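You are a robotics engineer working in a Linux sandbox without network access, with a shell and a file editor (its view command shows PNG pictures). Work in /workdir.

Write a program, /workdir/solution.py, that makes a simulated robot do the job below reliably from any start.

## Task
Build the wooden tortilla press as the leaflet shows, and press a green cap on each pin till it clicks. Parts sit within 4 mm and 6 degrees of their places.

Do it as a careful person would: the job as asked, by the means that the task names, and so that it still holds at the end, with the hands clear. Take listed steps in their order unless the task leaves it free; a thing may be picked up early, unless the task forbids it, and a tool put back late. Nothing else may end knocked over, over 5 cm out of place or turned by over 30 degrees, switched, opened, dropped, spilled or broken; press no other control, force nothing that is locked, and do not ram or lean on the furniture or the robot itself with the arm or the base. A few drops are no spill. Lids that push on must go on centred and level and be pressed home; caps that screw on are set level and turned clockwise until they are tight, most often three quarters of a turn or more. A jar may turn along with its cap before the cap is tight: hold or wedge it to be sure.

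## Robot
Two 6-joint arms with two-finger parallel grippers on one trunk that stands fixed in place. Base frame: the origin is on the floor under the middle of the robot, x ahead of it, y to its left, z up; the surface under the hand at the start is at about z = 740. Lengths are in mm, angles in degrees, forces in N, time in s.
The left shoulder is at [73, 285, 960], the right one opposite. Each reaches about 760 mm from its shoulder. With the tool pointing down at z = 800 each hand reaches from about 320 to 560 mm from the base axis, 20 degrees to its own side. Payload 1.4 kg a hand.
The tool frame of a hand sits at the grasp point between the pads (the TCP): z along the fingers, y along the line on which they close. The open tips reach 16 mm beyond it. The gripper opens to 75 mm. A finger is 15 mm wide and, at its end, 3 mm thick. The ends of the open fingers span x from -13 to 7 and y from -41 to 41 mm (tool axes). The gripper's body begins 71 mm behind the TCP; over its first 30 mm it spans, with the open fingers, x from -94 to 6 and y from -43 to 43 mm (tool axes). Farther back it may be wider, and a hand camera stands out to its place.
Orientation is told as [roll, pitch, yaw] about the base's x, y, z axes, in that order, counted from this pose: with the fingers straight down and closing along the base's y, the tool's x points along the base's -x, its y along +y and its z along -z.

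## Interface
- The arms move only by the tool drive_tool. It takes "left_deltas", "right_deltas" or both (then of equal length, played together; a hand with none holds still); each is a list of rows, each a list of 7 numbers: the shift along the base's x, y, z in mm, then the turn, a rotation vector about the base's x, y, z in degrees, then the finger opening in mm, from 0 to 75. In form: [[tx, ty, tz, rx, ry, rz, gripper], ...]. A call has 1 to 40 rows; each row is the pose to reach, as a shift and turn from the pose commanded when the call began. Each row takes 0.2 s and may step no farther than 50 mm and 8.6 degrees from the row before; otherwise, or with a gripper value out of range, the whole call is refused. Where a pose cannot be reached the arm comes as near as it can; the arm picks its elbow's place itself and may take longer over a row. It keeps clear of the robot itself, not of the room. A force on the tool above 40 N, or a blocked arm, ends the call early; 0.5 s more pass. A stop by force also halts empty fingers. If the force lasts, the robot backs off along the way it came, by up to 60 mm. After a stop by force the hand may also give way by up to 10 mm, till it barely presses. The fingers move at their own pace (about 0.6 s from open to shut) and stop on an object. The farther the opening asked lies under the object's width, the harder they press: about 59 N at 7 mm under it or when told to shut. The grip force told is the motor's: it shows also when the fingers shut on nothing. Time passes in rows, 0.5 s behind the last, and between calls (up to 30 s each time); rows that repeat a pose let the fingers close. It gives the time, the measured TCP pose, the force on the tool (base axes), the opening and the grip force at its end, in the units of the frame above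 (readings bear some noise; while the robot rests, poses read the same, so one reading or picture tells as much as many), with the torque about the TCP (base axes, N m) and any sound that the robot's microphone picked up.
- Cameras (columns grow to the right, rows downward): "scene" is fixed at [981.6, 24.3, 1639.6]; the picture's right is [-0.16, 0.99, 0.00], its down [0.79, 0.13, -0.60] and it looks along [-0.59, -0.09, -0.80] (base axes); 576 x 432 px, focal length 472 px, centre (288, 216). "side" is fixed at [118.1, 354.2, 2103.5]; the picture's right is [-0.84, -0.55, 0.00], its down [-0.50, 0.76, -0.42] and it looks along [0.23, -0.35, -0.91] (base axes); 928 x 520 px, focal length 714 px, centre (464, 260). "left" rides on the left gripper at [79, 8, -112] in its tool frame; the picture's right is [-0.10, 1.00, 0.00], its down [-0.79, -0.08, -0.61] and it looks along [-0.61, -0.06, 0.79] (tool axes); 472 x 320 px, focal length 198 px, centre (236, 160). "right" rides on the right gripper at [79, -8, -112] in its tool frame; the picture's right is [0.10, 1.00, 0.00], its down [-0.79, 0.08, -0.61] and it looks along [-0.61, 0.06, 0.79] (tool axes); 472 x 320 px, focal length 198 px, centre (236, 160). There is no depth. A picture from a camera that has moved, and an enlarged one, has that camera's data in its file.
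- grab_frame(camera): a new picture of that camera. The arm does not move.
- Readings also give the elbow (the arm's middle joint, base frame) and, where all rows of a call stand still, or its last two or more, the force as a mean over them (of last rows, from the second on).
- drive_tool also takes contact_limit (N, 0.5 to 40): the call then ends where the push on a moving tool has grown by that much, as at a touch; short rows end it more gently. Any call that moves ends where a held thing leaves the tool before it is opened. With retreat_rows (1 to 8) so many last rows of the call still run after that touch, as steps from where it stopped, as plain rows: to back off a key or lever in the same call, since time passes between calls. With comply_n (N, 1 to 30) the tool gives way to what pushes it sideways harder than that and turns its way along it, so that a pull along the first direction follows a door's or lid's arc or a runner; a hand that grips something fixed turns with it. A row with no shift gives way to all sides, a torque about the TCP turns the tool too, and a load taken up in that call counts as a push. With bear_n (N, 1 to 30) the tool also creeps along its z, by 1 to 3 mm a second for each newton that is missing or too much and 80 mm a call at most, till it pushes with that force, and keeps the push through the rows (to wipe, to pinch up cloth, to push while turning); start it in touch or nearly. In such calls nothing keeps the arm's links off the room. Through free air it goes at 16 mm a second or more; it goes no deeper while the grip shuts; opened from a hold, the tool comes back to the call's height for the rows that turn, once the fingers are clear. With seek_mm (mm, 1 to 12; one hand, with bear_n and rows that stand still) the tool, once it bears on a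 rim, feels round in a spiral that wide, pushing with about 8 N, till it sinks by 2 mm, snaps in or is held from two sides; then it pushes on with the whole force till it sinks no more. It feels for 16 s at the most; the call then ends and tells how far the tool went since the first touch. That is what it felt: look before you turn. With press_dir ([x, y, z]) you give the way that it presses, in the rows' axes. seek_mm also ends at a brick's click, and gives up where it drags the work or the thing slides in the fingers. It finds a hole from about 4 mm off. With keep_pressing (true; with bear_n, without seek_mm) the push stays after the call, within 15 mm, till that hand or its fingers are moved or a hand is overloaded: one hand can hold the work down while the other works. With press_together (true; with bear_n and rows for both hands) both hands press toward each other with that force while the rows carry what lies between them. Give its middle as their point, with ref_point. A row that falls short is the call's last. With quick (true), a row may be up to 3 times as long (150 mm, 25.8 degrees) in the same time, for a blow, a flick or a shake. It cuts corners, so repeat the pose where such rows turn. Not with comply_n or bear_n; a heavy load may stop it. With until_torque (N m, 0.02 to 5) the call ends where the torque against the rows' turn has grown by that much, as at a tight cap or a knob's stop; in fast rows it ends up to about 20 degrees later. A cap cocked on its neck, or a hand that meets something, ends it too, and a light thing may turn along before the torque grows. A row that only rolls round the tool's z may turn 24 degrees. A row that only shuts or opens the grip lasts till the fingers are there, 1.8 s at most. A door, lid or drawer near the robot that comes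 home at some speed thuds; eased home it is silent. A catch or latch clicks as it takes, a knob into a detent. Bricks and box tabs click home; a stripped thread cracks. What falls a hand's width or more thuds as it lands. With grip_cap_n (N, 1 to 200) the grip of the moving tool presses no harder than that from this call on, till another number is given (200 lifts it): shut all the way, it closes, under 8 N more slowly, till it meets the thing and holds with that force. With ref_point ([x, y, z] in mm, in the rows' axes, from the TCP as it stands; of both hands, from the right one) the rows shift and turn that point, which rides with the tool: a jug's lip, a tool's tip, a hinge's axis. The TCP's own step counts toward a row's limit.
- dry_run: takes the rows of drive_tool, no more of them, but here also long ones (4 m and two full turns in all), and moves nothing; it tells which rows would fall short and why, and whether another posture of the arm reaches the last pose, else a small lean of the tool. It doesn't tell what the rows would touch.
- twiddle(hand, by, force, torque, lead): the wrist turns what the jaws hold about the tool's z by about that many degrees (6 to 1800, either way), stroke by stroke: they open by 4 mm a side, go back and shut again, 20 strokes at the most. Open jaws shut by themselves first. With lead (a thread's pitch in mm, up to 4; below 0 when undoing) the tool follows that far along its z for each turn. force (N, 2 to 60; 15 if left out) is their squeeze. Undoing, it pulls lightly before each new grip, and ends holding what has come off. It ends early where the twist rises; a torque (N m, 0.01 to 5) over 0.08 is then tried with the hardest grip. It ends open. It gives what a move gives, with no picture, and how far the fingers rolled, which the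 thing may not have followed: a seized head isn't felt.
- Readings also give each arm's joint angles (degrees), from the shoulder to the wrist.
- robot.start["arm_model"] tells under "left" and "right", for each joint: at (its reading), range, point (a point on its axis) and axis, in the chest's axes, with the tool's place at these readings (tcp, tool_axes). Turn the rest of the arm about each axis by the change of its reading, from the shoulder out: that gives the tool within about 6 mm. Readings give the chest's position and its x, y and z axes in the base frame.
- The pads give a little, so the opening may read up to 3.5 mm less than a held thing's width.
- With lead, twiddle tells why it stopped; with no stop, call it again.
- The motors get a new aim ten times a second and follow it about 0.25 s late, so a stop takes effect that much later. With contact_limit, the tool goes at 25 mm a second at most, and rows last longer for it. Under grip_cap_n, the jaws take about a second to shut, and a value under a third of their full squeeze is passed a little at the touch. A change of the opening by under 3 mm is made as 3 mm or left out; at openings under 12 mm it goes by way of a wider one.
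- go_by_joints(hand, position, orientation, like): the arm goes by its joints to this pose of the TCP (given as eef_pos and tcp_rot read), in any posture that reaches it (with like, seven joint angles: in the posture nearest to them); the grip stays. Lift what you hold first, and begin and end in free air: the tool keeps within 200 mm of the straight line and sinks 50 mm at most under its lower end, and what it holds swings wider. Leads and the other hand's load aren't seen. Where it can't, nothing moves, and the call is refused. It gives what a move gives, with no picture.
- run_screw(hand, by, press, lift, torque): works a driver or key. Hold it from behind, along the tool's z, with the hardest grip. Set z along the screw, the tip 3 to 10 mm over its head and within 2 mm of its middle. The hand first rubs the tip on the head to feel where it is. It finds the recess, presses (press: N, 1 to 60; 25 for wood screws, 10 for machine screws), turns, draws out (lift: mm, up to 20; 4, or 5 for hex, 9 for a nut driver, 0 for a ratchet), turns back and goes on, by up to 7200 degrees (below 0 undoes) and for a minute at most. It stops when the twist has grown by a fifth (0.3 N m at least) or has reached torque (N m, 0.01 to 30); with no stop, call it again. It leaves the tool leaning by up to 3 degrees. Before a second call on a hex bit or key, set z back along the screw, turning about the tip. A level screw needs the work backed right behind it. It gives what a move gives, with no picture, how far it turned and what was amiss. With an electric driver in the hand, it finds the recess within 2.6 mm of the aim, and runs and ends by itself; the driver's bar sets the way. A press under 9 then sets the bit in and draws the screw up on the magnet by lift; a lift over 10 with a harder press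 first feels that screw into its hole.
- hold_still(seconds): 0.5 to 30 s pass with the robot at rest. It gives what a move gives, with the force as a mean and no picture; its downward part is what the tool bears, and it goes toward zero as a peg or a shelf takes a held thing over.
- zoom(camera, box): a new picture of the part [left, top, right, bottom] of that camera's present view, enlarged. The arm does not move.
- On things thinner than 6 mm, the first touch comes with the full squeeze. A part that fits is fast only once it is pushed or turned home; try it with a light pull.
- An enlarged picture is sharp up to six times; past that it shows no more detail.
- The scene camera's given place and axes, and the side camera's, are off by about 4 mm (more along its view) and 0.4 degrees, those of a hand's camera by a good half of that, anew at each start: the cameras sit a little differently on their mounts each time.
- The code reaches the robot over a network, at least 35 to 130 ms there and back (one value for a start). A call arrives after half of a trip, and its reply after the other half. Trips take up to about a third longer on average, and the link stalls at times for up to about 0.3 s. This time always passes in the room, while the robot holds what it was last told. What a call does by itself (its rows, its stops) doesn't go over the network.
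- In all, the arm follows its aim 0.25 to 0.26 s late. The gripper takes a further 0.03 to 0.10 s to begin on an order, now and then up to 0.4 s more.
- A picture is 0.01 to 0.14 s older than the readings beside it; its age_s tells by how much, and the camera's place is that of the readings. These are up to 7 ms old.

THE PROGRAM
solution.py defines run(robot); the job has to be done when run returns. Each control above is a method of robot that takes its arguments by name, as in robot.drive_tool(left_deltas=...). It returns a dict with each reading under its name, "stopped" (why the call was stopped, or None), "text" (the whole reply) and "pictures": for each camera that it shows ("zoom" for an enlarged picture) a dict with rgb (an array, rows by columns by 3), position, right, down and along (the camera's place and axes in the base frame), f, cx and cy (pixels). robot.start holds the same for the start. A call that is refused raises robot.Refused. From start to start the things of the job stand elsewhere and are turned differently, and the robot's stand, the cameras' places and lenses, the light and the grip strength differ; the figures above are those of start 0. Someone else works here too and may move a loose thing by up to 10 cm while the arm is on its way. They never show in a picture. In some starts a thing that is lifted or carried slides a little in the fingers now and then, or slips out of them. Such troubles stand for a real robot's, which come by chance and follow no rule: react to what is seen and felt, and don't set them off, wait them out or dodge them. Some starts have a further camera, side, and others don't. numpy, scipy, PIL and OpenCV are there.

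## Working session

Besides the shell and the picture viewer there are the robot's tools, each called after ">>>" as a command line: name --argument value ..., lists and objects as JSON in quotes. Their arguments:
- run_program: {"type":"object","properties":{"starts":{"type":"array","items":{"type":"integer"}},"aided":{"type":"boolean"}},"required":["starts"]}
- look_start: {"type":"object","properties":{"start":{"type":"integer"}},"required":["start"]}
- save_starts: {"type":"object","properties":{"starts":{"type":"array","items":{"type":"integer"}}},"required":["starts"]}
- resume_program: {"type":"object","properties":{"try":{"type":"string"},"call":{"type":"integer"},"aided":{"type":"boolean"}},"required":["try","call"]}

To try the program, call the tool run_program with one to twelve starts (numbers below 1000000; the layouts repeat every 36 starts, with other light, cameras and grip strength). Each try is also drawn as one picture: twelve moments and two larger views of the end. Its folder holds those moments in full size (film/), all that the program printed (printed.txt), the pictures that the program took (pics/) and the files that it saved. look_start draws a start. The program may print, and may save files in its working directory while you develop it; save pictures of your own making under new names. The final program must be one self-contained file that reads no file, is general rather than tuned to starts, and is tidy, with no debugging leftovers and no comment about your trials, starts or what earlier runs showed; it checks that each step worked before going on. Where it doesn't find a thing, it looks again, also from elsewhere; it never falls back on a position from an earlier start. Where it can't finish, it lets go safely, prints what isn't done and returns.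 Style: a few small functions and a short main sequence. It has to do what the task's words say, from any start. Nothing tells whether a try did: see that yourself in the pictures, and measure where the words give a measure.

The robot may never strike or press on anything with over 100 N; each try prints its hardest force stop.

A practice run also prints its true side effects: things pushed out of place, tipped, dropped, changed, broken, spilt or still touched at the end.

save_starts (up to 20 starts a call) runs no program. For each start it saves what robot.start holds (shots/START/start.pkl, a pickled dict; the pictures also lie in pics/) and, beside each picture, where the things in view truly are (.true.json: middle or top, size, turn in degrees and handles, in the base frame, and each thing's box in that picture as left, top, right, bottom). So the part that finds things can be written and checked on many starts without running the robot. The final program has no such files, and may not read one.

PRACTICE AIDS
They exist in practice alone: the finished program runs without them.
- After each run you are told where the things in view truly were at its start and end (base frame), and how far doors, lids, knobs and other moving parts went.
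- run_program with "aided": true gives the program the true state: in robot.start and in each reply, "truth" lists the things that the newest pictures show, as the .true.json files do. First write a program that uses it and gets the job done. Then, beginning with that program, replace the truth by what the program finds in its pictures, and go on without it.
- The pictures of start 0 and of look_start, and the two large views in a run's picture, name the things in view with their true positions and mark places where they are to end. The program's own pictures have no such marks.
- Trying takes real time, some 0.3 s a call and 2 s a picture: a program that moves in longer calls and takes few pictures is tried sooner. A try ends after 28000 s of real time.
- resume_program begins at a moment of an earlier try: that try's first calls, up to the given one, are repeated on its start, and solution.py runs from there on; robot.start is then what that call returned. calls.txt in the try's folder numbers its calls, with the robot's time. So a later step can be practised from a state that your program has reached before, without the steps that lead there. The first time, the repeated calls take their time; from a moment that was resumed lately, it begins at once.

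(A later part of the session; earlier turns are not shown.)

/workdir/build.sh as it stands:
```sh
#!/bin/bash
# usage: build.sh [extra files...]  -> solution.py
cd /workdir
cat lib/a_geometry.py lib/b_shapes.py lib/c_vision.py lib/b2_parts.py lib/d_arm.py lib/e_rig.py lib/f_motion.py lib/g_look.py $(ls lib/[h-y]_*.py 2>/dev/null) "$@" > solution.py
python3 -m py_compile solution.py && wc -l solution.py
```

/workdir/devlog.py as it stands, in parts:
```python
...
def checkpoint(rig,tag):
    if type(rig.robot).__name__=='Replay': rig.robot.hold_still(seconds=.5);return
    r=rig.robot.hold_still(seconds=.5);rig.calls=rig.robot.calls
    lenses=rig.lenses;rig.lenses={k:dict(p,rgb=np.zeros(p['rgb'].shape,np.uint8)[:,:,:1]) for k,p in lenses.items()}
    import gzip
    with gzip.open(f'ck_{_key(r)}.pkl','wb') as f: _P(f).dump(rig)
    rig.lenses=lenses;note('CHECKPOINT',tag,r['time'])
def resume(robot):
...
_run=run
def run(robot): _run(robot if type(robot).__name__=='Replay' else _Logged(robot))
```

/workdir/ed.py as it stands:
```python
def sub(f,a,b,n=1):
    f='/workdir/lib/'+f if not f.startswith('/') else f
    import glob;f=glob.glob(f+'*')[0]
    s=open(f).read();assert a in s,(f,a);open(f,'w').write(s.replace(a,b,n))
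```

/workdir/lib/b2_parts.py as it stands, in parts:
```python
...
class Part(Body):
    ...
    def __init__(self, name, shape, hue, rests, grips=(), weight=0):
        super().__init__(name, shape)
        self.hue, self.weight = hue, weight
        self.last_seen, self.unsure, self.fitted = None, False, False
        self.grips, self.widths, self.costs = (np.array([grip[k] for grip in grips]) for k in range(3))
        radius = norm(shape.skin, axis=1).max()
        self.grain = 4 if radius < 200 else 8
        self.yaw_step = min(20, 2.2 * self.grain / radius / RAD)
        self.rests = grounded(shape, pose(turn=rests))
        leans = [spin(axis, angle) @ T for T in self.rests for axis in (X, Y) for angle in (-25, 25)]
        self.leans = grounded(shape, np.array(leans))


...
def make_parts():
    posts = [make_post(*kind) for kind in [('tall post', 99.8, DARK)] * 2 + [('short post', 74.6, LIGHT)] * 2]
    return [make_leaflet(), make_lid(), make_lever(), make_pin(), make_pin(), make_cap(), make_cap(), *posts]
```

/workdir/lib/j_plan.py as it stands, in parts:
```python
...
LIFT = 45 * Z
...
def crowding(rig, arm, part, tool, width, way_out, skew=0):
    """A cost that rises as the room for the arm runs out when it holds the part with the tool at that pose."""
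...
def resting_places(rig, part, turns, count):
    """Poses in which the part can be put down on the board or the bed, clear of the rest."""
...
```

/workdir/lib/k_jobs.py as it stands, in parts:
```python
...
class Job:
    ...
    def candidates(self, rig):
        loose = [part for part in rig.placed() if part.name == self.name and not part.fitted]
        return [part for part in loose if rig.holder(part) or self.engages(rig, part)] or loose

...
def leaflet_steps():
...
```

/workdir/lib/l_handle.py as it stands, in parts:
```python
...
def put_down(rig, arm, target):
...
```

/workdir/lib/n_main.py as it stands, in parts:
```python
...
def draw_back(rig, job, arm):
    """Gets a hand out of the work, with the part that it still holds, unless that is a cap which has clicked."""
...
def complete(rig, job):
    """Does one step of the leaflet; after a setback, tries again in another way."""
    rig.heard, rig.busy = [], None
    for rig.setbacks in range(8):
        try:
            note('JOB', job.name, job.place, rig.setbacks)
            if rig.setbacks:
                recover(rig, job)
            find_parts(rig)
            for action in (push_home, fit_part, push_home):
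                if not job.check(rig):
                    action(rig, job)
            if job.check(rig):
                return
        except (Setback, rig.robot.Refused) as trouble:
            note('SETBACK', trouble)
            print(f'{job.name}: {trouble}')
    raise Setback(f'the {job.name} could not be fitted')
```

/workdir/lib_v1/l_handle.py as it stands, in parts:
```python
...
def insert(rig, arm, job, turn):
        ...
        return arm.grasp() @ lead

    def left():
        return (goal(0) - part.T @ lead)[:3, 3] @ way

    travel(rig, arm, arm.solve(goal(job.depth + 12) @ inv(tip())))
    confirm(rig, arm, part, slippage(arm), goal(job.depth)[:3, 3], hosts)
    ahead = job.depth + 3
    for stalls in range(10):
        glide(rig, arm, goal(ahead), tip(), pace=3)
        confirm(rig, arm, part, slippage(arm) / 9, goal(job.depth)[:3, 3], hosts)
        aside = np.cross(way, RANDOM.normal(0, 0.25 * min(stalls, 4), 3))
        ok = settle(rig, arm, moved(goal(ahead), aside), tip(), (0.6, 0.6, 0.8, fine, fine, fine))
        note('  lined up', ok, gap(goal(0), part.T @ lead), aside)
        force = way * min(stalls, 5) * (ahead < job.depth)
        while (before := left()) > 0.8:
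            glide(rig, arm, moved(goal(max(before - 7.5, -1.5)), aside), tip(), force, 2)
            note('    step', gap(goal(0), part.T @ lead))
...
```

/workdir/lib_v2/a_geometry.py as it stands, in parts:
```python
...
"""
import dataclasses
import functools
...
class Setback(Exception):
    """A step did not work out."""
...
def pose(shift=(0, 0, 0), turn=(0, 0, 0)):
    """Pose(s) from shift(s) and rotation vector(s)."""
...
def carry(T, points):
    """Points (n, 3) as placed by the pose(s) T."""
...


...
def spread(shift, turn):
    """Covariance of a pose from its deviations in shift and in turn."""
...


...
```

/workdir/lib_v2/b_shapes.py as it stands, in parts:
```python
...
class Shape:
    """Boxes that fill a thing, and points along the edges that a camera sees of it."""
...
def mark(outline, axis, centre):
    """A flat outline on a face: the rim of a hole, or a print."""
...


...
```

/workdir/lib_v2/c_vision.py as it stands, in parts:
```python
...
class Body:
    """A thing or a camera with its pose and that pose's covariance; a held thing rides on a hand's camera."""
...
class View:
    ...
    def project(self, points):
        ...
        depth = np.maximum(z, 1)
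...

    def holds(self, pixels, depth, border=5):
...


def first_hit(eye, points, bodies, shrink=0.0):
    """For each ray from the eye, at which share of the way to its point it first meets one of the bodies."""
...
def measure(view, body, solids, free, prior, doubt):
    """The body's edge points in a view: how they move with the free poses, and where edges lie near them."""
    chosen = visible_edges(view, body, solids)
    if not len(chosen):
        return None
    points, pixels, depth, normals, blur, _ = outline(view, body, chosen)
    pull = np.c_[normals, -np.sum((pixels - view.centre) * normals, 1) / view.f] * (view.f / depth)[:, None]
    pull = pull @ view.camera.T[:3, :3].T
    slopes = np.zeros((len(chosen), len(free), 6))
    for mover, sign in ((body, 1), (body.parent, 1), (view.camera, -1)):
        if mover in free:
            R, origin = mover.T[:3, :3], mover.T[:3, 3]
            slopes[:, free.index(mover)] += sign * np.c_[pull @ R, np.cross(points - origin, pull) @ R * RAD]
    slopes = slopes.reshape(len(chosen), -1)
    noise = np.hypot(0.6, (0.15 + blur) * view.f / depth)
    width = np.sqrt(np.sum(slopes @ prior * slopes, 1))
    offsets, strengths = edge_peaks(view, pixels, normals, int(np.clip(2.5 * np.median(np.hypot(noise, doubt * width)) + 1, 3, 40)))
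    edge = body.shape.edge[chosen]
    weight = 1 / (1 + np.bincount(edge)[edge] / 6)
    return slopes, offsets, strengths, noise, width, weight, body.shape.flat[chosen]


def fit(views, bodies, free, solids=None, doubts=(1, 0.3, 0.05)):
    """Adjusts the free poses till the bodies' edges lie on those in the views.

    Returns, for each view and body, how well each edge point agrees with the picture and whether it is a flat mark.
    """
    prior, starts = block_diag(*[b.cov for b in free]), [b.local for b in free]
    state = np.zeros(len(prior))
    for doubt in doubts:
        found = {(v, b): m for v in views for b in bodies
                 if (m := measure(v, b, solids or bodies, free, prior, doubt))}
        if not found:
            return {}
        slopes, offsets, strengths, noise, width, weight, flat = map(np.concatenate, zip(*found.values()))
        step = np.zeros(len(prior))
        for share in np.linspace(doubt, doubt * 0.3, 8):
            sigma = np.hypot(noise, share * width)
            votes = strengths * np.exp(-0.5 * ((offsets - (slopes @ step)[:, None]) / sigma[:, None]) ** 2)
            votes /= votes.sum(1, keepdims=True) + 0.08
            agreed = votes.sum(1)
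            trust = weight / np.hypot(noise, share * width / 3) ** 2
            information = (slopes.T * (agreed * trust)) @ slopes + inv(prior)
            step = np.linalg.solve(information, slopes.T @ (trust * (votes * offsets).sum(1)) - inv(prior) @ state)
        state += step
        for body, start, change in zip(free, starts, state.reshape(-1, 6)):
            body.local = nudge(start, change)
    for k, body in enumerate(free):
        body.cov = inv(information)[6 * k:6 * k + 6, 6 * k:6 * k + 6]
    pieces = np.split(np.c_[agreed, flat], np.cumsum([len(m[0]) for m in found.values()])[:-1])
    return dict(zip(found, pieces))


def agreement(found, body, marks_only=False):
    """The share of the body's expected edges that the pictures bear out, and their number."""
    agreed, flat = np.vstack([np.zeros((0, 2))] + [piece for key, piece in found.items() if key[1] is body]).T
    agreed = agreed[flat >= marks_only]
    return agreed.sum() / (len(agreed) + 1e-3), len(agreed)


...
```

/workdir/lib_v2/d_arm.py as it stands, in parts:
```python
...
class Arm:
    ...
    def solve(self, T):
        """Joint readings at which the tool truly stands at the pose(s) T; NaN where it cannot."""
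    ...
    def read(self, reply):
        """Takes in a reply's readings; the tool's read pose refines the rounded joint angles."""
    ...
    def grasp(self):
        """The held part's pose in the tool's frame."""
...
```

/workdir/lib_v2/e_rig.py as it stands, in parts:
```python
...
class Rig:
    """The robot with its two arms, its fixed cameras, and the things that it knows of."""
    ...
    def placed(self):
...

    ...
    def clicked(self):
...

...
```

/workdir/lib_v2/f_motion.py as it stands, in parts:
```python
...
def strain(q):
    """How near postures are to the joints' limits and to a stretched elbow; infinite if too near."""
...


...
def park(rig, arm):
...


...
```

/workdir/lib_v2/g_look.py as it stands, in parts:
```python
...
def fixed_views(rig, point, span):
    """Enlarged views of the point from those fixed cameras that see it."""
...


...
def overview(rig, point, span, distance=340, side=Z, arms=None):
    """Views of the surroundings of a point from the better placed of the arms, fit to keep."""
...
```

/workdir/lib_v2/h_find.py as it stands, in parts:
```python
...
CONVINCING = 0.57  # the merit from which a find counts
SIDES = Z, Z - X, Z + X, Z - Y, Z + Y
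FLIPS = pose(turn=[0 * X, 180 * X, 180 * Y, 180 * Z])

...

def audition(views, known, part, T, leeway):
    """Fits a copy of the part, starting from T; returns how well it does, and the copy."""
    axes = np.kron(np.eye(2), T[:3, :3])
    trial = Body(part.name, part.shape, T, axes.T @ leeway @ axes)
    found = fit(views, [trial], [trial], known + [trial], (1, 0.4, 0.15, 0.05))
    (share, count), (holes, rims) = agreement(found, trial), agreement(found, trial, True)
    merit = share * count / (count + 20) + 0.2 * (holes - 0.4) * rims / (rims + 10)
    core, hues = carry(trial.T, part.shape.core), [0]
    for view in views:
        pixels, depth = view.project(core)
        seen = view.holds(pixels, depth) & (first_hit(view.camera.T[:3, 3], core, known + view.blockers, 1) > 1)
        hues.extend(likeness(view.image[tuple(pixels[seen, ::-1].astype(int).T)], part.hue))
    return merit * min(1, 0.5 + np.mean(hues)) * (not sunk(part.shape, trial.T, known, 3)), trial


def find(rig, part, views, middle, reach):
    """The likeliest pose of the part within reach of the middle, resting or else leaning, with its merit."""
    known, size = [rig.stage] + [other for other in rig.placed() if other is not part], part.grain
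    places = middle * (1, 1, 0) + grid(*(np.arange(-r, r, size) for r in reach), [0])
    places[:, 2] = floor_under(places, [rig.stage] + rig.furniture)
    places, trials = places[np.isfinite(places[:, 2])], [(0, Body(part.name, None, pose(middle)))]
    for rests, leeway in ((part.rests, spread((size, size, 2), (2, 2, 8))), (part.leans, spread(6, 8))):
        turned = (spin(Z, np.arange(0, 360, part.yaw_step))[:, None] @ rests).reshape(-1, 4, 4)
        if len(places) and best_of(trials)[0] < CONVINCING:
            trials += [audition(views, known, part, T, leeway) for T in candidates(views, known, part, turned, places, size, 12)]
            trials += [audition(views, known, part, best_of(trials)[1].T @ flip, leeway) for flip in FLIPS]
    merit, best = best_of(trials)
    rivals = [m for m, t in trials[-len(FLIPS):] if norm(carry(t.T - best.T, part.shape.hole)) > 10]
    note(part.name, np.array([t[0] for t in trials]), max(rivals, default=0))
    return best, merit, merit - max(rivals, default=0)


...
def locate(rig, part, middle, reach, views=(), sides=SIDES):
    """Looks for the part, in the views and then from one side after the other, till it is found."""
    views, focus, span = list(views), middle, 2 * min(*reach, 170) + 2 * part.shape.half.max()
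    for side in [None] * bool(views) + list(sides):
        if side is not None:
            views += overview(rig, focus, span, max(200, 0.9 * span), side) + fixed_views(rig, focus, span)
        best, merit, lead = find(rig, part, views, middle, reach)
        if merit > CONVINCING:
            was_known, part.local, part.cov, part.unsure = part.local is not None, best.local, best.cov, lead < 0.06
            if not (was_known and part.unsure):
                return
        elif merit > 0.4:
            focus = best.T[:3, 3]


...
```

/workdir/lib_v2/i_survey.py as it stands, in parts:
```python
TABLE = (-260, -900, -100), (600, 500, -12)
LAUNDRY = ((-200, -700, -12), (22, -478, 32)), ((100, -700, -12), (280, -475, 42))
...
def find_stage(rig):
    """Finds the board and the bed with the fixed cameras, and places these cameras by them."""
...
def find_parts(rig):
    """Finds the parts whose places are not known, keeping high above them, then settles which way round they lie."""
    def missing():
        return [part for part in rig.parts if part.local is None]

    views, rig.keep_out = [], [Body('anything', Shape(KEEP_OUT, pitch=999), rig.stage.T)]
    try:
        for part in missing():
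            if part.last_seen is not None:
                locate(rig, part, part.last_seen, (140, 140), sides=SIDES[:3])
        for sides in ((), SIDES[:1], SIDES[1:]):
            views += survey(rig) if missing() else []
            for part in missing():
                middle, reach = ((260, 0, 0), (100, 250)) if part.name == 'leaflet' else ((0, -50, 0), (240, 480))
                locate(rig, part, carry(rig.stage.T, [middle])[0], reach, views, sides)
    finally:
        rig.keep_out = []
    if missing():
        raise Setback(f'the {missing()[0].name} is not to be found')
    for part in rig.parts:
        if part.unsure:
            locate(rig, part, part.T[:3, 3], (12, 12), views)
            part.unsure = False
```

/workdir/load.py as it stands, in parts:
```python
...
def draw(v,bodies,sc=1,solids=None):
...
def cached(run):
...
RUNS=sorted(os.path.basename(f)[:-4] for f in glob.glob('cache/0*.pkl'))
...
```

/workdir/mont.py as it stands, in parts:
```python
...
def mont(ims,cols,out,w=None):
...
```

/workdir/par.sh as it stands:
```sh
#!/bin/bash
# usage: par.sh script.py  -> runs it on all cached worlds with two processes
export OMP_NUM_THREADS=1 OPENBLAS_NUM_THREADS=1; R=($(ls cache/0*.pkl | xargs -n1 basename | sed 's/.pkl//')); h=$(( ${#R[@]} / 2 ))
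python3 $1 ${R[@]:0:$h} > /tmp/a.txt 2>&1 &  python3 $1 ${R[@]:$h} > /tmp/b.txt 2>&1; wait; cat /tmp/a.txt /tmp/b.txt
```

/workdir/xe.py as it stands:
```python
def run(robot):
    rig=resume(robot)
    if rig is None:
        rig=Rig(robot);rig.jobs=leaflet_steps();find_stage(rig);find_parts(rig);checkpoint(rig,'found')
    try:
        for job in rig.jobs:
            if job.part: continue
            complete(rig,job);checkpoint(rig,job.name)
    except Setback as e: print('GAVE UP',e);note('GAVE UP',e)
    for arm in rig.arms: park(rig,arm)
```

View /workdir/m.png

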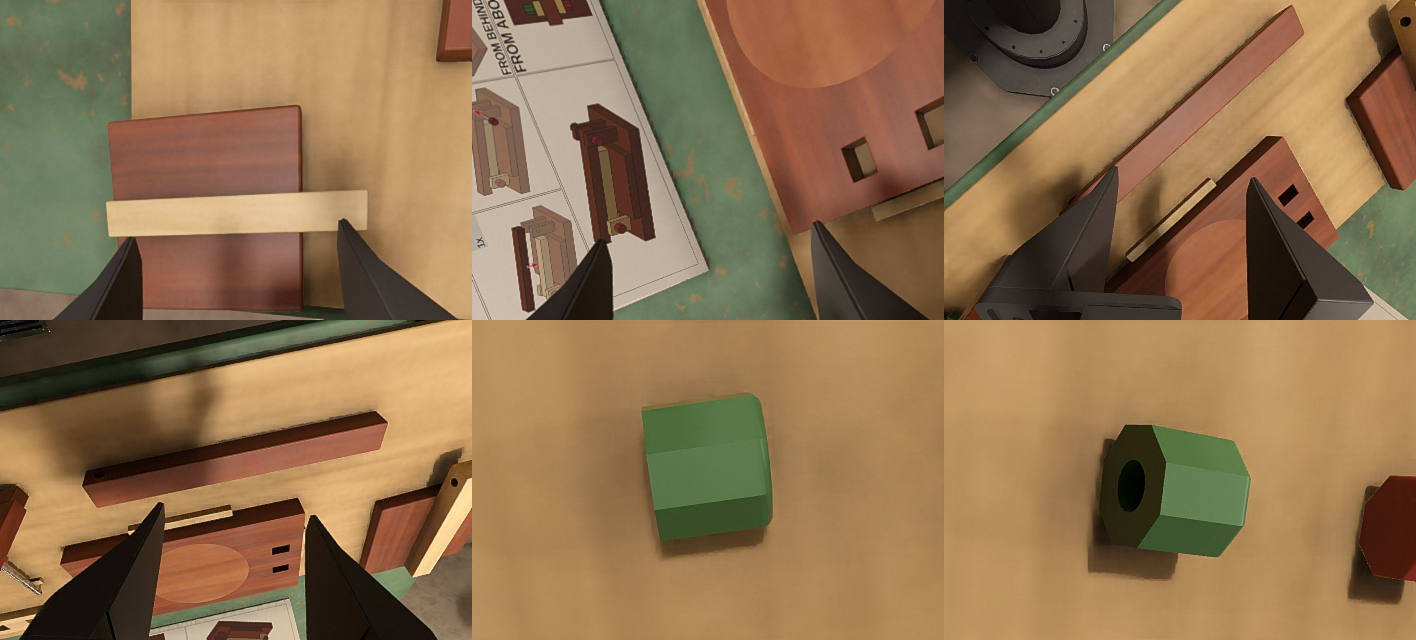

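```bash
cd /workdir; python3 - <<'E'
from ed import sub
sub('h_f','''def audition(''','''def hole_signs(view, body, solids):
    """Up to 1 for each of the body's holes that the view shows; below 0 where it shows a plain face instead."""
    marks, signs = body.shape.points[body.shape.flat], 0
    for side in np.unique(np.sign(marks[:, 0])):
        rim = marks[np.sign(marks[:, 0]) == side]
        points = carry(body.T, np.vstack([rim.mean(0) + size * (rim - rim.mean(0)) for size in (0.45, 1.6)]))
        pixels, depth = view.project(points)
        if view.holds(pixels, depth).all() and (first_hit(view.camera.T[:3, 3], points, solids + view.blockers, 0.3) > 1).all():
            inside, around = np.median(np.log(view.image[tuple(pixels[:, ::-1].astype(int).T)] + 12).reshape(2, -1, 3), 1)
            clearness = np.clip(np.sqrt(np.linalg.eigvalsh(np.cov(pixels.T))[0] + 1e-6) / 2 - 0.4, 0, 1)
            signs += clearness * min(np.abs(inside - around).max() / 0.22 - 0.8, 1)
    return signs


def audition(''')
sub('h_f','''    found = fit(views, [trial], [trial], known + [trial], (1, 0.4, 0.15, 0.05))
    (share, count), (holes, rims) = agreement(found, trial), agreement(found, trial, True)
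    merit = share * count / (count + 20) + 0.2 * (holes - 0.4) * rims / (rims + 10)
''','''    share, count = agreement(fit(views, [trial], [trial], known + [trial], (1, 0.4, 0.15, 0.05)), trial)
    merit = share * count / (count + 20) + 0.15 * np.tanh(sum(hole_signs(view, trial, known + [trial]) for view in views))
''')
sub('c_v','''    return slopes, offsets, strengths, noise, width, weight, body.shape.flat[chosen]''','''    return slopes, offsets, strengths, noise, width, weight''')
sub('c_v',"width, weight, flat = map","width, weight = map")
sub('c_v',"np.split(np.c_[agreed, flat], ","np.split(agreed, ")
sub('c_v'," agrees with the picture and whether it is a flat mark."," agrees with the picture.")
sub('c_v','''def agreement(found, body, marks_only=False):''','''def agreement(found, body):''')
sub('c_v','''    agreed, flat = np.vstack([np.zeros((0, 2))] + [piece for key, piece in found.items() if key[1] is body]).T
    agreed = agreed[flat >= marks_only]
''','''    agreed = np.concatenate([[]] + [piece for key, piece in found.items() if key[1] is body])
''')
E
cat > t24.py <<'E'
exec(open('load.py').read())
note=lambda *a:None
for run in sys.argv[1:]:
    rig,views,th=cached(run);rig.setbacks=0;rig.parts=make_parts();rig.keep_out=[];rig.furniture=[Body('table', Shape([TABLE, *LAUNDRY], pitch=999), rig.stage.T)];out=[];t0=time.time()
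    for part in rig.parts:
        middle, reach = ((260, 0, 0), (100, 250)) if part.name == 'leaflet' else ((0, -50, 0), (240, 480))
        best,merit,lead=find(rig,part,views,carry(rig.stage.T,[middle])[0],reach)
        if merit>CONVINCING: part.local,part.cov=best.local,best.cov
        T=[t for t in th if part.name.split()[-1]==t['name'].split()[-1]];s=f'{part.name[:3]} {merit:.2f}/{lead:.2f}'
        if T and part.name!='leaflet':
            t=min(T,key=lambda t:norm(t['p']-best.T[:3,3]));e=norm(t['p']-carry(best.T,[part.shape.middle])[0]);s+='' if e<5 else f' ERR{e:.0f}'
            if part.name in('lever','cap'):
                h=carry(best.T,part.shape.hole)[0]-best.T[:3,3];a=np.degrees(np.arctan2(h[1],h[0]))-[v for k,v in t.items() if 'turn' in k or 'yaw' in k][0];s+=f' a{a%360:.0f}'
        out.append(s)
    print(run[-2:],' | '.join(out),round(time.time()-t0),flush=True)
E
./par.sh t24.py
```

```text
38 lea 0.86/0.86 | lid 0.82/0.30 | lev 0.99/0.30 a1 | pin 0.74/0.74 | pin 0.74/0.74 | cap 0.78/0.16 a270 | cap 0.66/0.27 a355 | tal 0.92/0.42 | tal 0.88/0.31 | sho 0.88/0.45 | sho 0.79/0.27 53
40 lea 0.84/0.84 | lid 0.86/0.86 | lev 0.88/0.05 a0 | pin 0.79/0.52 | pin 0.78/0.78 | cap 0.80/0.04 a270 | cap 0.75/0.04 a270 | tal 0.95/0.37 | tal 0.92/0.29 | sho 0.95/0.50 | sho 0.85/0.31 51
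42 lea 0.83/0.35 | lid 0.86/0.38 | lev 0.83/0.06 a0 | pin 0.70/0.70 | pin 0.68/0.68 | cap 0.76/0.01 a270 | cap 0.75/0.03 a270 | tal 0.88/0.50 | tal 0.88/0.49 | sho 0.88/0.50 | sho 0.84/0.51 50
43 lea 0.82/0.82 | lid 1.00/0.48 | lev 0.86/0.05 a0 | pin 0.80/0.80 | pin 0.80/0.80 | cap 0.81/0.01 a270 | cap 0.79/0.05 a270 | tal 0.97/0.47 | tal 0.89/0.39 | sho 0.97/0.59 | sho 0.87/0.32 50
45 lea 0.83/0.83 | lid 0.97/0.45 | lev 1.01/0.30 a0 | pin 0.76/0.76 | pin 0.75/0.75 | cap 0.83/0.14 a270 | cap 0.80/0.18 a271 | tal 0.92/0.55 | tal 0.80/0.16 | sho 0.94/0.56 | sho 0.93/0.49 59
47 lea 0.84/0.37 | lid 0.87/0.41 | lev 0.86/0.00 a0 | pin 0.74/0.48 | pin 0.74/0.74 | cap 0.79/0.01 a270 | cap 0.81/0.08 a269 | tal 0.92/0.92 | tal 0.88/0.31 | sho 0.95/0.61 | sho 0.76/0.23 56
75 lea 0.82/0.82 | lid 0.98/0.48 | lev 1.02/0.29 a360 | pin 0.77/0.77 | pin 0.75/0.75 | cap 0.78/0.18 a270 | cap 0.72/0.15 a270 | tal 0.95/0.46 | tal 0.58/0.30 ERR13 | sho 0.93/0.54 | sho 0.79/0.16 59
77 lea 0.81/0.81 | lid 0.78/0.31 | lev 0.99/0.14 a360 | pin 0.74/0.74 | pin 0.68/0.68 | cap 0.79/0.04 a270 | cap 0.79/0.02 a270 | tal 0.97/0.57 | tal 0.90/0.36 | sho 0.74/0.17 | sho 0.74/0.24 52
36 lea 0.87/0.87 | lid 0.98/0.44 | lev 0.86/0.07 a0 | pin 0.79/0.51 | pin 0.71/0.71 | cap 0.80/0.00 a90 | cap 0.80/0.03 a270 | tal 0.99/0.54 | tal 0.88/0.36 | sho 0.82/0.24 | sho 0.80/0.39 53
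49 lea 0.82/0.82 | lid 1.00/0.52 | lev 0.97/0.24 a0 | pin 0.74/0.74 | pin 0.74/0.74 | cap 0.76/0.17 a269 | cap 0.69/0.11 a270 | tal 0.96/0.46 | tal 0.77/0.21 | sho 0.95/0.55 | sho 0.63/0.14 52
50 lea 0.72/0.72 | lid 0.81/0.24 | lev 0.90/0.19 a360 | pin 0.74/0.74 | pin 0.74/0.74 | cap 0.89/0.19 a270 | cap 0.68/0.01 a271 | tal 0.89/0.34 | tal 0.87/0.42 | sho 0.95/0.59 | sho 0.68/0.06 53
51 lea 0.71/0.25 | lid 0.81/0.38 | lev 0.68/0.10 a0 | pin 0.77/0.77 | pin 0.76/0.76 | cap 0.82/0.10 a270 | cap 0.80/0.09 a271 | tal 0.96/0.54 | tal 0.64/0.15 | sho 0.94/0.42 | sho 0.74/0.21 58
52 lea 0.75/0.75 | lid 0.74/0.28 | lev 0.86/0.09 a0 | pin 0.77/0.77 | pin 0.74/0.74 | cap 0.79/0.07 a270 | cap 0.79/0.09 a270 | tal 0.94/0.50 | tal 0.86/0.25 | sho 0.84/0.32 | sho 0.92/0.46 56
53 lea 0.79/0.79 | lid 0.95/0.95 | lev 0.89/0.05 a360 | pin 0.76/0.50 | pin 0.74/0.74 | cap 0.78/0.03 a270 | cap 0.76/0.02 a271 | tal 0.95/0.43 | tal 0.78/0.15 | sho 0.91/0.33 | sho 0.76/0.22 55
```

```bash
cd /workdir; cat > t25.py <<'E'
exec(open('load.py').read())
run=[r for r in RUNS if r.endswith('t38')][0]
rig,views,th=cached(run);S,L=pickle.load(open(f'cache/w{run}.pkl','rb'));rig.setbacks=0;rig.parts=make_parts();rig.keep_out=[];rig.furniture=[Body('table', Shape([TABLE, *LAUNDRY], pitch=999), rig.stage.T)]
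for p,l in list(zip(rig.parts,L))[:6]: p.local=l
part=rig.parts[6];best,merit,lead=find(rig,part,views,carry(rig.stage.T,[(0,-50,0)])[0],(240,480));print(best.T,L[6],L[5])
known=[rig.stage]+rig.placed()
for T in (best.T,L[6]):
    m,t=audition(views,known,part,T,spread((4,4,2),(2,2,8)));print(m,np.array([hole_signs(v,t,known+[t]) for v in views]))
ims=[]
for v in views:
    (u,),d=v.project(best.T[None,:3,3])
    if v.holds(u[None],d,30)[0]: x,y=u.astype(int);ims.append(cv2.resize(draw(v,[best],4,known+[best])[4*y-120:4*y+120,4*x-120:4*x+120],(240,240)))
mont(ims,5,'m.png')
E
python3 t25.py
```

```text
cap [0.   0.63 0.66 0.63 0.59 0.61 0.36 0.4  0.6  0.6  0.23 0.35 0.4  0.64 0.64 0.39 0.39] 0.39
[[   0.01   -1.     -0.06  336.02]
 [   0.14    0.06   -0.99 -328.98]
 [   0.99    0.01    0.14  761.78]
 [   0.      0.      0.      1.  ]] [[   1.     -0.     -0.05  335.89]
 [  -0.     -1.     -0.01 -328.98]
 [  -0.05    0.01   -1.    762.21]
 [   0.      0.      0.      1.  ]] [[   1.      0.01    0.05  336.04]
 [  -0.01    1.      0.02 -259.1 ]
 [  -0.05   -0.02    1.    761.92]
 [   0.      0.      0.      1.  ]]
0.6403754197226733 [0 0 0 0 0 0 0 0 0 0 0 0 0 0 0 0 0 0 0 0 0 0 0 0]
0.77765498851703 [0. 0. 0. 0. 0. 0. 0. 0. 0. 0. 0. 0. 0. 0. 0. 0. 0. 0. 0. 0. 0. 0. 0. 0.]
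```

View /workdir/m.png

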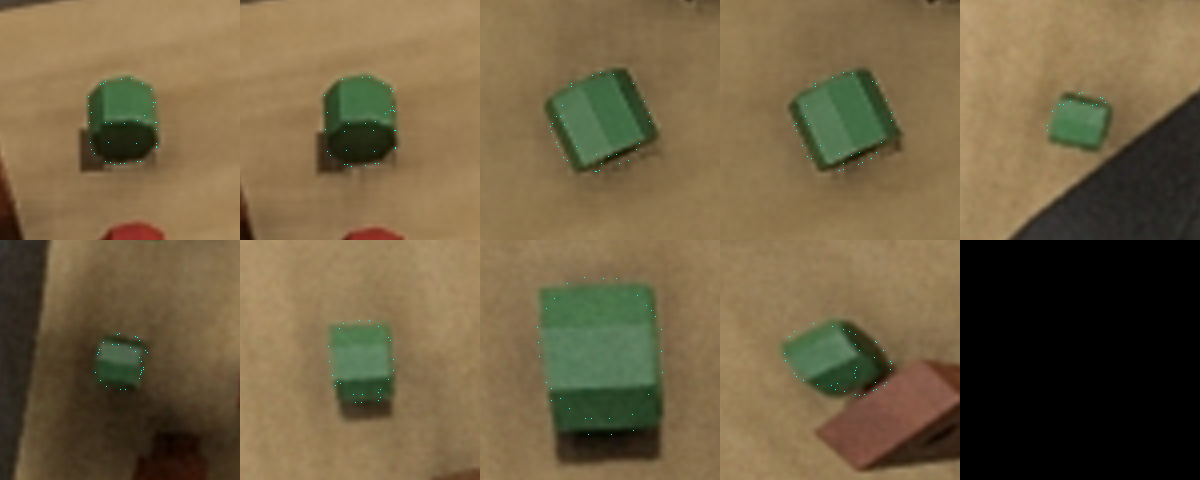

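```bash
cd /workdir; python3 - <<'E'
from ed import sub
sub('b2_',"self.grain = 4 if radius < 200 else 8","self.grain, self.guesses = 4 if radius < 200 else 8, 40 if radius < 20 else 12")
sub('h_f',"""            trials += [audition(views, known, part, T, leeway) for T in candidates(views, known, part, turned, places, size, 12)]
""","""            guesses = candidates(views, known, part, turned, places, size, part.guesses)
            trials += [audition(views, known, part, T, leeway) for T in guesses]
""")
sub('h_f',"FLIPS = pose(turn=[0 * X, 180 * X, 180 * Y, 180 * Z])","FLIPS = pose(turn=[0 * X, 180 * Z, 180 * Y, 180 * X])")
sub('h_f',"""            was_known, part.local, part.cov, part.unsure = part.local is not None, best.local, best.cov, lead < 0.06
            if not (was_known and part.unsure):
                return
        elif merit > 0.4:
            focus = best.T[:3, 3]
""",'''            part.local, part.cov, part.unsure = best.local, best.cov, lead < 0.11 or merit < 0.7
            return
        if merit > 0.4:
            focus = best.T[:3, 3]


def make_sure(rig, part):
    """Looks at a part from close by, and for its hole from either end, till it is clear how it lies."""
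    views, part.last_seen = [], part.T[:3, 3]
    for T in part.T @ FLIPS:
        hole = carry(T, part.shape.hole)[0]
        views += overview(rig, hole, 130, 200, 1.1 * Z - T[:3, 0]) + fixed_views(rig, hole, 130)
        best, merit, lead = find(rig, part, views, part.last_seen, (16, 16))
        if merit > CONVINCING and lead > 0.09:
            break
    part.local, part.cov, part.unsure = best.local if merit > CONVINCING else None, best.cov, False
''')
sub('h_f','''    """The likeliest pose of the part within reach of the middle, resting or else leaning, with its merit."""''','''    """The likeliest pose of the part within reach of the middle, its merit, and its lead over the part turned round."""''')
sub('i_s','''    if missing():
        raise Setback(f'the {missing()[0].name} is not to be found')
    for part in rig.parts:
        if part.unsure:
            locate(rig, part, part.T[:3, 3], (12, 12), views)
            part.unsure = False
''','''    for part in rig.placed():
        if part.unsure and not missing():
            make_sure(rig, part)
    if missing():
        raise Setback(f'the {missing()[0].name} is not to be found')
''')
s=open('lib/n_main.py').read()
s=s.replace("except (Setback, rig.robot.Refused) as trouble:","except (Setback, rig.robot.Refused, ValueError) as trouble:").replace("in range(8):\n        try","in range(10):\n        try")
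s=s.replace("    raise Setback(f'the {job.name} could not be fitted')\n","""    raise Setback(f'the {job.name} could not be fitted')


def set_aside(rig, job, arm):
    \"\"\"Puts down what the arm holds, on a free place that it can reach.\"\"\"
    part, grip = arm.held, inv(arm.grasp())
    for T in resting_places(rig, part, job.turns, 600):
        if np.isfinite(strain(arm.solve(T @ grip))) and crowding(rig, arm, part, T @ grip, arm.width, LIFT) < 1.5:
            return put_down(rig, arm, T)


def stand_clear(rig, job):
    \"\"\"Frees the hands and takes them away from the work.\"\"\"
    for arm in rig.arms * 3:
        with contextlib.suppress(Setback, rig.robot.Refused, ValueError):
            draw_back(rig, job, arm)
            if arm.held:
                set_aside(rig, job, arm)
            park(rig, arm)
""")
open('lib/n_main.py','w').write(s)
open('lib/z_run.py','w').write('''def run(robot):
    rig, jobs = Rig(robot), leaflet_steps()
    try:
        find_stage(rig)
        for job in jobs:
            complete(rig, job)
    except (Setback, robot.Refused) as trouble:
        print(f'Stopped: {trouble}.')
    left = [job for job in jobs if job.part is None]
    if rig.stage.local is not None:
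        stand_clear(rig, (left or jobs)[0])
    print('Not fitted: ' + ', '.join(job.name for job in left) if left else 'The press is built, and both caps clicked.')
''')
sub('a_g',"import dataclasses","import contextlib\nimport dataclasses")
open('xe.py','w').write('''def run(robot):
    rig=resume(robot)
    try:
        if rig is None:
            rig=Rig(robot);rig.jobs=leaflet_steps();find_stage(rig)
        for job in rig.jobs:
            if job.part: continue
            complete(rig,job);checkpoint(rig,job.name)
    except (Setback,robot.Refused) as e: print('GAVE UP',e);note('GAVE UP',e)
    stand_clear(rig,([j for j in rig.jobs if not j.part] or rig.jobs)[0]);note('END')
''')
sub('n_m',"            note('SETBACK', trouble)\n","            note('SETBACK', trouble, *([__import__('traceback').format_exc()] if isinstance(trouble, ValueError) else []))\n")
E
./build.sh xe.py devlog.py
```

```text
1802 solution.py
```

>>> run_program --starts '[43,47,75,77,42,45]' --aided true

```text
start 43: the program ran to its end; ended at 665 s after 428 calls; force stops 0; side effects: none; picture: runs/026_start43/film.png
truly, at the start (base frame, mm): short post middle [659.0, -221.0, 747.0], turned 3.0 degrees; short post middle [323.0, -267.0, 789.0], turned -121.0 degrees; tall post middle [629.0, -285.0, 802.0], turned -88.0 degrees; tall post middle [468.0, -283.0, 802.0], turned 46.0 degrees; press lid middle [529.0, 288.0, 775.0], turned -179.0 degrees; press lever middle [378.0, 210.0, 764.0], turned -92.0 degrees; hinge pin middle [485.0, -155.0, 762.0], turned -90.0 degrees; hinge pin middle [485.0, -225.0, 762.0], turned -90.0 degrees; pin cap middle [386.0, -155.0, 762.0], turned -90.0 degrees; pin cap middle [386.0, -225.0, 762.0], turned -90.0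 degrees; folded teal t-shirt middle [463.0, -518.0, 771.0], turned -89.0 degrees; tortilla press work board middle [477.0, 55.0, 753.0], turned -90.0 degrees; folded white t-shirt middle [461.0, -515.0, 750.0], turned -91.0 degrees; press bed middle [542.0, 55.0, 766.0], turned -90.0 degrees
truly, at the end (base frame, mm): short post middle [520.0, 167.0, 793.0], turned 90.0 degrees; short post middle [565.0, 167.0, 794.0], turned -90.0 degrees; tall post middle [520.0, -57.0, 806.0], turned -90.0 degrees; tall post middle [564.0, -57.0, 806.0], turned 90.0 degrees; press lid middle [543.0, 77.0, 803.0], turned -90.0 degrees; press lever middle [378.0, 210.0, 764.0], turned -92.0 degrees; hinge pin middle [485.0, -155.0, 762.0], turned -90.0 degrees; hinge pin middle [485.0, -225.0, 762.0], turned -90.0 degrees; pin cap middle [386.0, -155.0, 762.0], turned -90.0 degrees; pin cap middle [386.0, -225.0, 762.0], turned -90.0 degrees; folded teal t-shirt middle [463.0, -518.0, 771.0], turned -89.0 degrees; folded white t-shirt middle [461.0, -515.0, 750.0], turned -91.0 degrees
short post: the short post is not where it should be
short post: the short post is not where it should be
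lid: the lid is not where it should be
lid: no free way for the right arm
lid: no free way for the right arm
lid: no free way for the right arm
lid: no free way for the right arm
lid: no free way for the right arm
lid: no free way for the right arm
lid: stopped in row 9 (left hand): the held thing left the tool; the commanded pose is now the measured one
lid: the lid is not to be found
GAVE UP the lid could not be fitted

start 47: the program ran to its end; ended at 1219 s after 1018 calls; force stops 0; side effects: none; picture: runs/026_start47/film.png
truly, at the start (base frame, mm): short post middle [339.0, -207.0, 789.0], turned -14.0 degrees; short post middle [695.0, -513.0, 747.0], turned -141.0 degrees; tall post middle [347.0, -300.0, 802.0], turned -132.0 degrees; tall post middle [655.0, -299.0, 790.0], turned -130.0 degrees; press lid middle [570.0, 212.0, 775.0], turned 10.0 degrees; press lever middle [391.0, 92.0, 764.0], turned 93.0 degrees; hinge pin middle [485.0, -305.0, 762.0], turned -90.0 degrees; hinge pin middle [485.0, -375.0, 762.0], turned -90.0 degrees; pin cap middle [386.0, -305.0, 762.0], turned -90.0 degrees; pin cap middle [386.0, -375.0, 762.0], turned -90.0 degrees; tortilla press work board middle [477.0, -95.0, 753.0], turned -90.0 degrees; press bed middle [542.0, -95.0, 766.0], turned -90.0 degrees
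truly, at the end (base frame, mm): short post middle [565.0, 17.0, 793.0], turned 90.0 degrees; short post middle [521.0, 17.0, 793.0], turned -90.0 degrees; tall post middle [565.0, -208.0, 806.0], turned -90.0 degrees; tall post middle [522.0, -208.0, 806.0], turned -90.0 degrees; press lid middle [543.0, -70.0, 803.0], turned -90.0 degrees; press lever middle [544.0, -86.0, 838.0], turned -90.0 degrees; hinge pin middle [543.0, -209.0, 838.0], turned -90.0 degrees; hinge pin middle [542.0, 18.0, 812.0], turned -90.0 degrees; pin cap middle [584.0, 18.0, 812.0], turned -90.0 degrees; pin cap middle [584.0, -209.0, 838.0], turned -90.0 degrees; folded teal t-shirt middle [463.0, -668.0, 771.0], turned -89.0 degrees; folded white t-shirt middle [461.0, -665.0, 750.0], turned -91.0 degrees
short post: no free way for the right arm
short post: the fingers missed the short post
cap: stopped in row 3 (left hand): the arm was blocked; the commanded pose is now the measured one
cap: stopped in row 3 (left hand): the arm was blocked; the commanded pose is now the measured one
cap: stopped in row 3 (left hand): the arm was blocked; the commanded pose is now the measured one
cap: stopped in row 3 (left hand): the arm was blocked; the commanded pose is now the measured one

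start 75: the program ran to its end; ended at 226 s after 136 calls; force stops 0; side effects: none; picture: runs/026_start75/film.png
truly, at the start (base frame, mm): short post middle [447.0, -486.0, 789.0], turned 13.0 degrees; short post middle [399.0, -206.0, 789.0], turned -114.0 degrees; tall post middle [385.0, -450.0, 802.0], turned -100.0 degrees; tall post middle [576.0, -546.0, 767.0], turned -42.0 degrees; press lid middle [570.0, 186.0, 775.0], turned 36.0 degrees; press lever middle [342.0, 18.0, 764.0], turned -97.0 degrees; hinge pin middle [485.0, -305.0, 762.0], turned -90.0 degrees; hinge pin middle [485.0, -375.0, 762.0], turned -90.0 degrees; pin cap middle [386.0, -305.0, 762.0], turned -90.0 degrees; pin cap middle [386.0, -375.0, 762.0], turned -90.0 degrees; tortilla press work board middle [477.0, -95.0, 753.0], turned -90.0 degrees; press bed middle [542.0, -95.0, 766.0], turned -90.0 degrees; folded teal t-shirt middle [462.0, -668.0, 771.0], turned -89.0 degrees; folded white t-shirt middle [461.0, -665.0, 750.0], turned -91.0 degrees
truly, at the end (base frame, mm): short post middle [564.0, 17.0, 793.0], turned 90.0 degrees; short post middle [399.0, -206.0, 789.0], turned -114.0 degrees; tall post middle [564.0, -207.0, 806.0], turned -90.0 degrees; tall post middle [568.0, -546.0, 755.0], turned 7.0 degrees; press lid middle [570.0, 186.0, 775.0], turned 36.0 degrees; press lever middle [342.0, 18.0, 764.0], turned -97.0 degrees; hinge pin middle [485.0, -305.0, 762.0], turned -90.0 degrees; hinge pin middle [485.0, -375.0, 762.0], turned -90.0 degrees; pin cap middle [386.0, -305.0, 762.0], turned -90.0 degrees; pin cap middle [386.0, -375.0, 762.0], turned -90.0 degrees; folded teal t-shirt middle [446.0, -680.0, 771.0], turned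 -88.0 degrees; folded white t-shirt middle [458.0, -667.0, 750.0], turned -92.0 degrees
tall post: stopped in row 3 (right hand): the held thing left the tool; the commanded pose is now the measured one
tall post: no way to take the tall post
tall post: no way to take the tall post
tall post: no way to take the tall post
tall post: no way to take the tall post
tall post: no way to take the tall post
tall post: no way to take the tall post
tall post: no way to take the tall post
tall post: no way to take the tall post
tall post: no way to take the tall post
GAVE UP the tall post could not be fitted

start 77: the program ran to its end; ended at 936 s after 816 calls; force stops 0; side effects: none; picture: runs/026_start77/film.png
truly, at the start (base frame, mm): short post middle [507.0, -373.0, 789.0], turned 159.0 degrees; short post middle [444.0, -377.0, 789.0], turned -133.0 degrees; tall post middle [710.0, -242.0, 747.0], turned -63.0 degrees; tall post middle [343.0, -320.0, 802.0], turned -5.0 degrees; press lid middle [597.0, 281.0, 775.0], turned 90.0 degrees; press lever middle [348.0, -4.0, 764.0], turned -95.0 degrees; hinge pin middle [485.0, -205.0, 762.0], turned -90.0 degrees; hinge pin middle [485.0, -275.0, 762.0], turned -90.0 degrees; pin cap middle [386.0, -205.0, 762.0], turned -90.0 degrees; pin cap middle [386.0, -275.0, 762.0], turned -90.0 degrees; tortilla press work board middle [477.0, 5.0, 753.0], turned -90.0 degrees; folded teal t-shirt middle [463.0, -568.0, 771.0], turned -89.0 degrees; press bed middle [542.0, 5.0, 766.0], turned -90.0 degrees; folded white t-shirt middle [461.0, -565.0, 750.0], turned -91.0 degrees
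truly, at the end (base frame, mm): short post middle [521.0, 117.0, 793.0], turned 91.0 degrees; short post middle [565.0, 117.0, 793.0], turned -90.0 degrees; tall post middle [521.0, -107.0, 806.0], turned -90.0 degrees; tall post middle [564.0, -107.0, 806.0], turned -90.0 degrees; press lid middle [544.0, 28.0, 803.0], turned -90.0 degrees; press lever middle [543.0, 16.0, 838.0], turned -90.0 degrees; hinge pin middle [541.0, 117.0, 812.0], turned -90.0 degrees; hinge pin middle [542.0, -107.0, 838.0], turned -91.0 degrees; pin cap middle [583.0, -108.0, 838.0], turned -91.0 degrees; pin cap middle [583.0, 118.0, 812.0], turned -90.0 degrees; folded teal t-shirt middle [463.0, -568.0, 771.0], turned -89.0 degrees; folded white t-shirt middle [461.0, -565.0, 750.0], turned -91.0 degrees
lid: the lid is not where it should be
cap: stopped in row 3 (right hand): the arm was blocked; the commanded pose is now the measured one

start 42: the program ran to its end; ended at 879 s after 764 calls; force stops 0; side effects: none; picture: runs/026_start42/film.png
truly, at the start (base frame, mm): short post middle [365.0, -460.0, 777.0], turned 177.0 degrees; short post middle [461.0, -460.0, 777.0], turned -148.0 degrees; tall post middle [225.0, -320.0, 802.0], turned -143.0 degrees; tall post middle [329.0, -363.0, 802.0], turned 18.0 degrees; press lid middle [476.0, 237.0, 775.0], turned 14.0 degrees; press lever middle [297.0, -55.0, 764.0], turned 103.0 degrees; hinge pin middle [385.0, -255.0, 762.0], turned -90.0 degrees; hinge pin middle [385.0, -325.0, 762.0], turned -90.0 degrees; pin cap middle [287.0, -255.0, 762.0], turned -90.0 degrees; pin cap middle [287.0, -325.0, 762.0], turned -90.0 degrees; tortilla press work board middle [377.0, -45.0, 753.0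], turned -90.0 degrees; press bed middle [442.0, -45.0, 766.0], turned -90.0 degrees; folded teal t-shirt middle [363.0, -618.0, 771.0], turned -89.0 degrees; folded white t-shirt middle [361.0, -615.0, 750.0], turned -91.0 degrees
truly, at the end (base frame, mm): short post middle [422.0, 67.0, 793.0], turned -90.0 degrees; short post middle [466.0, 67.0, 794.0], turned -90.0 degrees; tall post middle [421.0, -158.0, 806.0], turned -90.0 degrees; tall post middle [465.0, -158.0, 806.0], turned 90.0 degrees; press lid middle [444.0, -22.0, 803.0], turned -91.0 degrees; press lever middle [444.0, -36.0, 838.0], turned -90.0 degrees; hinge pin middle [443.0, -159.0, 838.0], turned -90.0 degrees; hinge pin middle [442.0, 67.0, 812.0], turned -91.0 degrees; pin cap middle [484.0, 67.0, 813.0], turned -92.0 degrees; pin cap middle [485.0, -159.0, 838.0], turned -90.0 degrees; folded teal t-shirt middle [363.0, -618.0, 771.0], turned -89.0 degrees; folded white t-shirt middle [361.0, -615.0, 750.0], turned -91.0 degrees

start 45: the program ran to its end; ended at 791 s after 654 calls; force stops 0; side effects: none; picture: runs/026_start45/film.png
truly, at the start (base frame, mm): short post middle [298.0, 119.0, 789.0], turned 20.0 degrees; short post middle [560.0, 160.0, 777.0], turned 51.0 degrees; tall post middle [460.0, -214.0, 790.0], turned -31.0 degrees; tall post middle [520.0, -270.0, 749.0], turned -14.0 degrees; press lid middle [465.0, 493.0, 775.0], turned 10.0 degrees; press lever middle [275.0, 372.0, 764.0], turned 82.0 degrees; hinge pin middle [385.0, -5.0, 762.0], turned -90.0 degrees; hinge pin middle [385.0, -75.0, 762.0], turned -90.0 degrees; pin cap middle [286.0, -5.0, 762.0], turned -90.0 degrees; pin cap middle [286.0, -75.0, 762.0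], turned -90.0 degrees; press bed middle [442.0, 205.0, 766.0], turned -90.0 degrees; tortilla press work board middle [377.0, 205.0, 753.0], turned -90.0 degrees; folded teal t-shirt middle [363.0, -368.0, 771.0], turned -89.0 degrees; folded white t-shirt middle [361.0, -365.0, 750.0], turned -91.0 degrees; leaflet middle [735.0, 183.0, 873.0], turned -93.0 degrees
truly, at the end (base frame, mm): short post middle [465.0, 317.0, 794.0], turned 90.0 degrees; short post middle [421.0, 317.0, 793.0], turned 90.0 degrees; tall post middle [464.0, 93.0, 806.0], turned -90.0 degrees; tall post middle [421.0, 93.0, 806.0], turned 90.0 degrees; press lid middle [443.0, 229.0, 803.0], turned -90.0 degrees; press lever middle [443.0, 214.0, 838.0], turned -90.0 degrees; hinge pin middle [441.0, 317.0, 812.0], turned -89.0 degrees; hinge pin middle [442.0, 92.0, 838.0], turned -90.0 degrees; pin cap middle [483.0, 318.0, 813.0], turned -89.0 degrees; pin cap middle [483.0, 92.0, 838.0], turned -90.0 degrees; folded teal t-shirt middle [363.0, -368.0, 771.0], turned -89.0 degrees; folded white t-shirt middle [361.0, -365.0, 750.0], turned -91.0 degrees; tortilla press work board middle [377.0, 205.0, 753.0], turned -90.0 degrees; press bed middle [442.0, 205.0, 766.0], turned -90.0 degrees; yellow t-shirt middle [610.0, -351.0, 767.0], its own corners (two of the hem, then the upper outer ends) [[547.0, -333.0, 742.0], [575.0, -420.0, 742.0], [606.0, -447.0, 741.0], [566.0, -269.0, 741.0]], the middle of its top edge [710.0, -372.0, 742.0], 20% lying open
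pin: no free way for the right arm
cap: stopped in row 3 (right hand): the arm was blocked; the commanded pose is now the measured one
```

```bash
cd /workdir; cat > nn.sh <<'E'
#!/bin/bash
# usage: nn.sh run from to  -> notes between call numbers
awk -v a=$2 -v b=$3 '$1+0>=a && $1+0<=b' runs/$1/notes.txt | sed -E 's/ +/ /g' | cut -c1-${4:-170}
E
chmod +x nn.sh; grep -nE "JOB|SETBACK|STOPPED" runs/026_start43/notes.txt | cut -c1-200
```

```text
1:5 JOB tall post (21.8, -112, 54.1) 0
33:86 JOB short post (21.8, 112, 41.5) 0
54:132 JOB tall post (-21.8, -112, 54.1) 0
71:168 JOB short post (-21.8, 112, 41.5) 0
76:181 SETBACK the short post is not where it should be
77:181 JOB short post (-21.8, 112, 41.5) 1
96:239 SETBACK the short post is not where it should be
97:239 JOB short post (-21.8, 112, 41.5) 2
119:297 JOB lid (0, 0, 28) 0
123:302 SETBACK the lid is not where it should be
124:302 JOB lid (0, 0, 28) 1
143:350 SETBACK no free way for the right arm
144:350 JOB lid (0, 0, 28) 2
146:350 SETBACK no free way for the right arm
147:350 JOB lid (0, 0, 28) 3
149:350 SETBACK no free way for the right arm
150:350 JOB lid (0, 0, 28) 4
152:350 SETBACK no free way for the right arm
153:350 JOB lid (0, 0, 28) 5
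155:350 SETBACK no free way for the right arm
156:350 JOB lid (0, 0, 28) 6
158:350 SETBACK no free way for the right arm
159:350 JOB lid (0, 0, 28) 7
171:382 JOB lid (0, 0, 28) 8
179:398 STOPPED stopped in row 9 (left hand): the held thing left the tool; the commanded pose is now the measured one ['time: 608.8', "left joints allow a turn about the tool's z of: [50.0, -30.0]", 
180:399 SETBACK stopped in row 9 (left hand): the held thing left the tool; the commanded pose is now the measured one
181:399 JOB lid (0, 0, 28) 9
189:426 SETBACK the lid is not to be found
```

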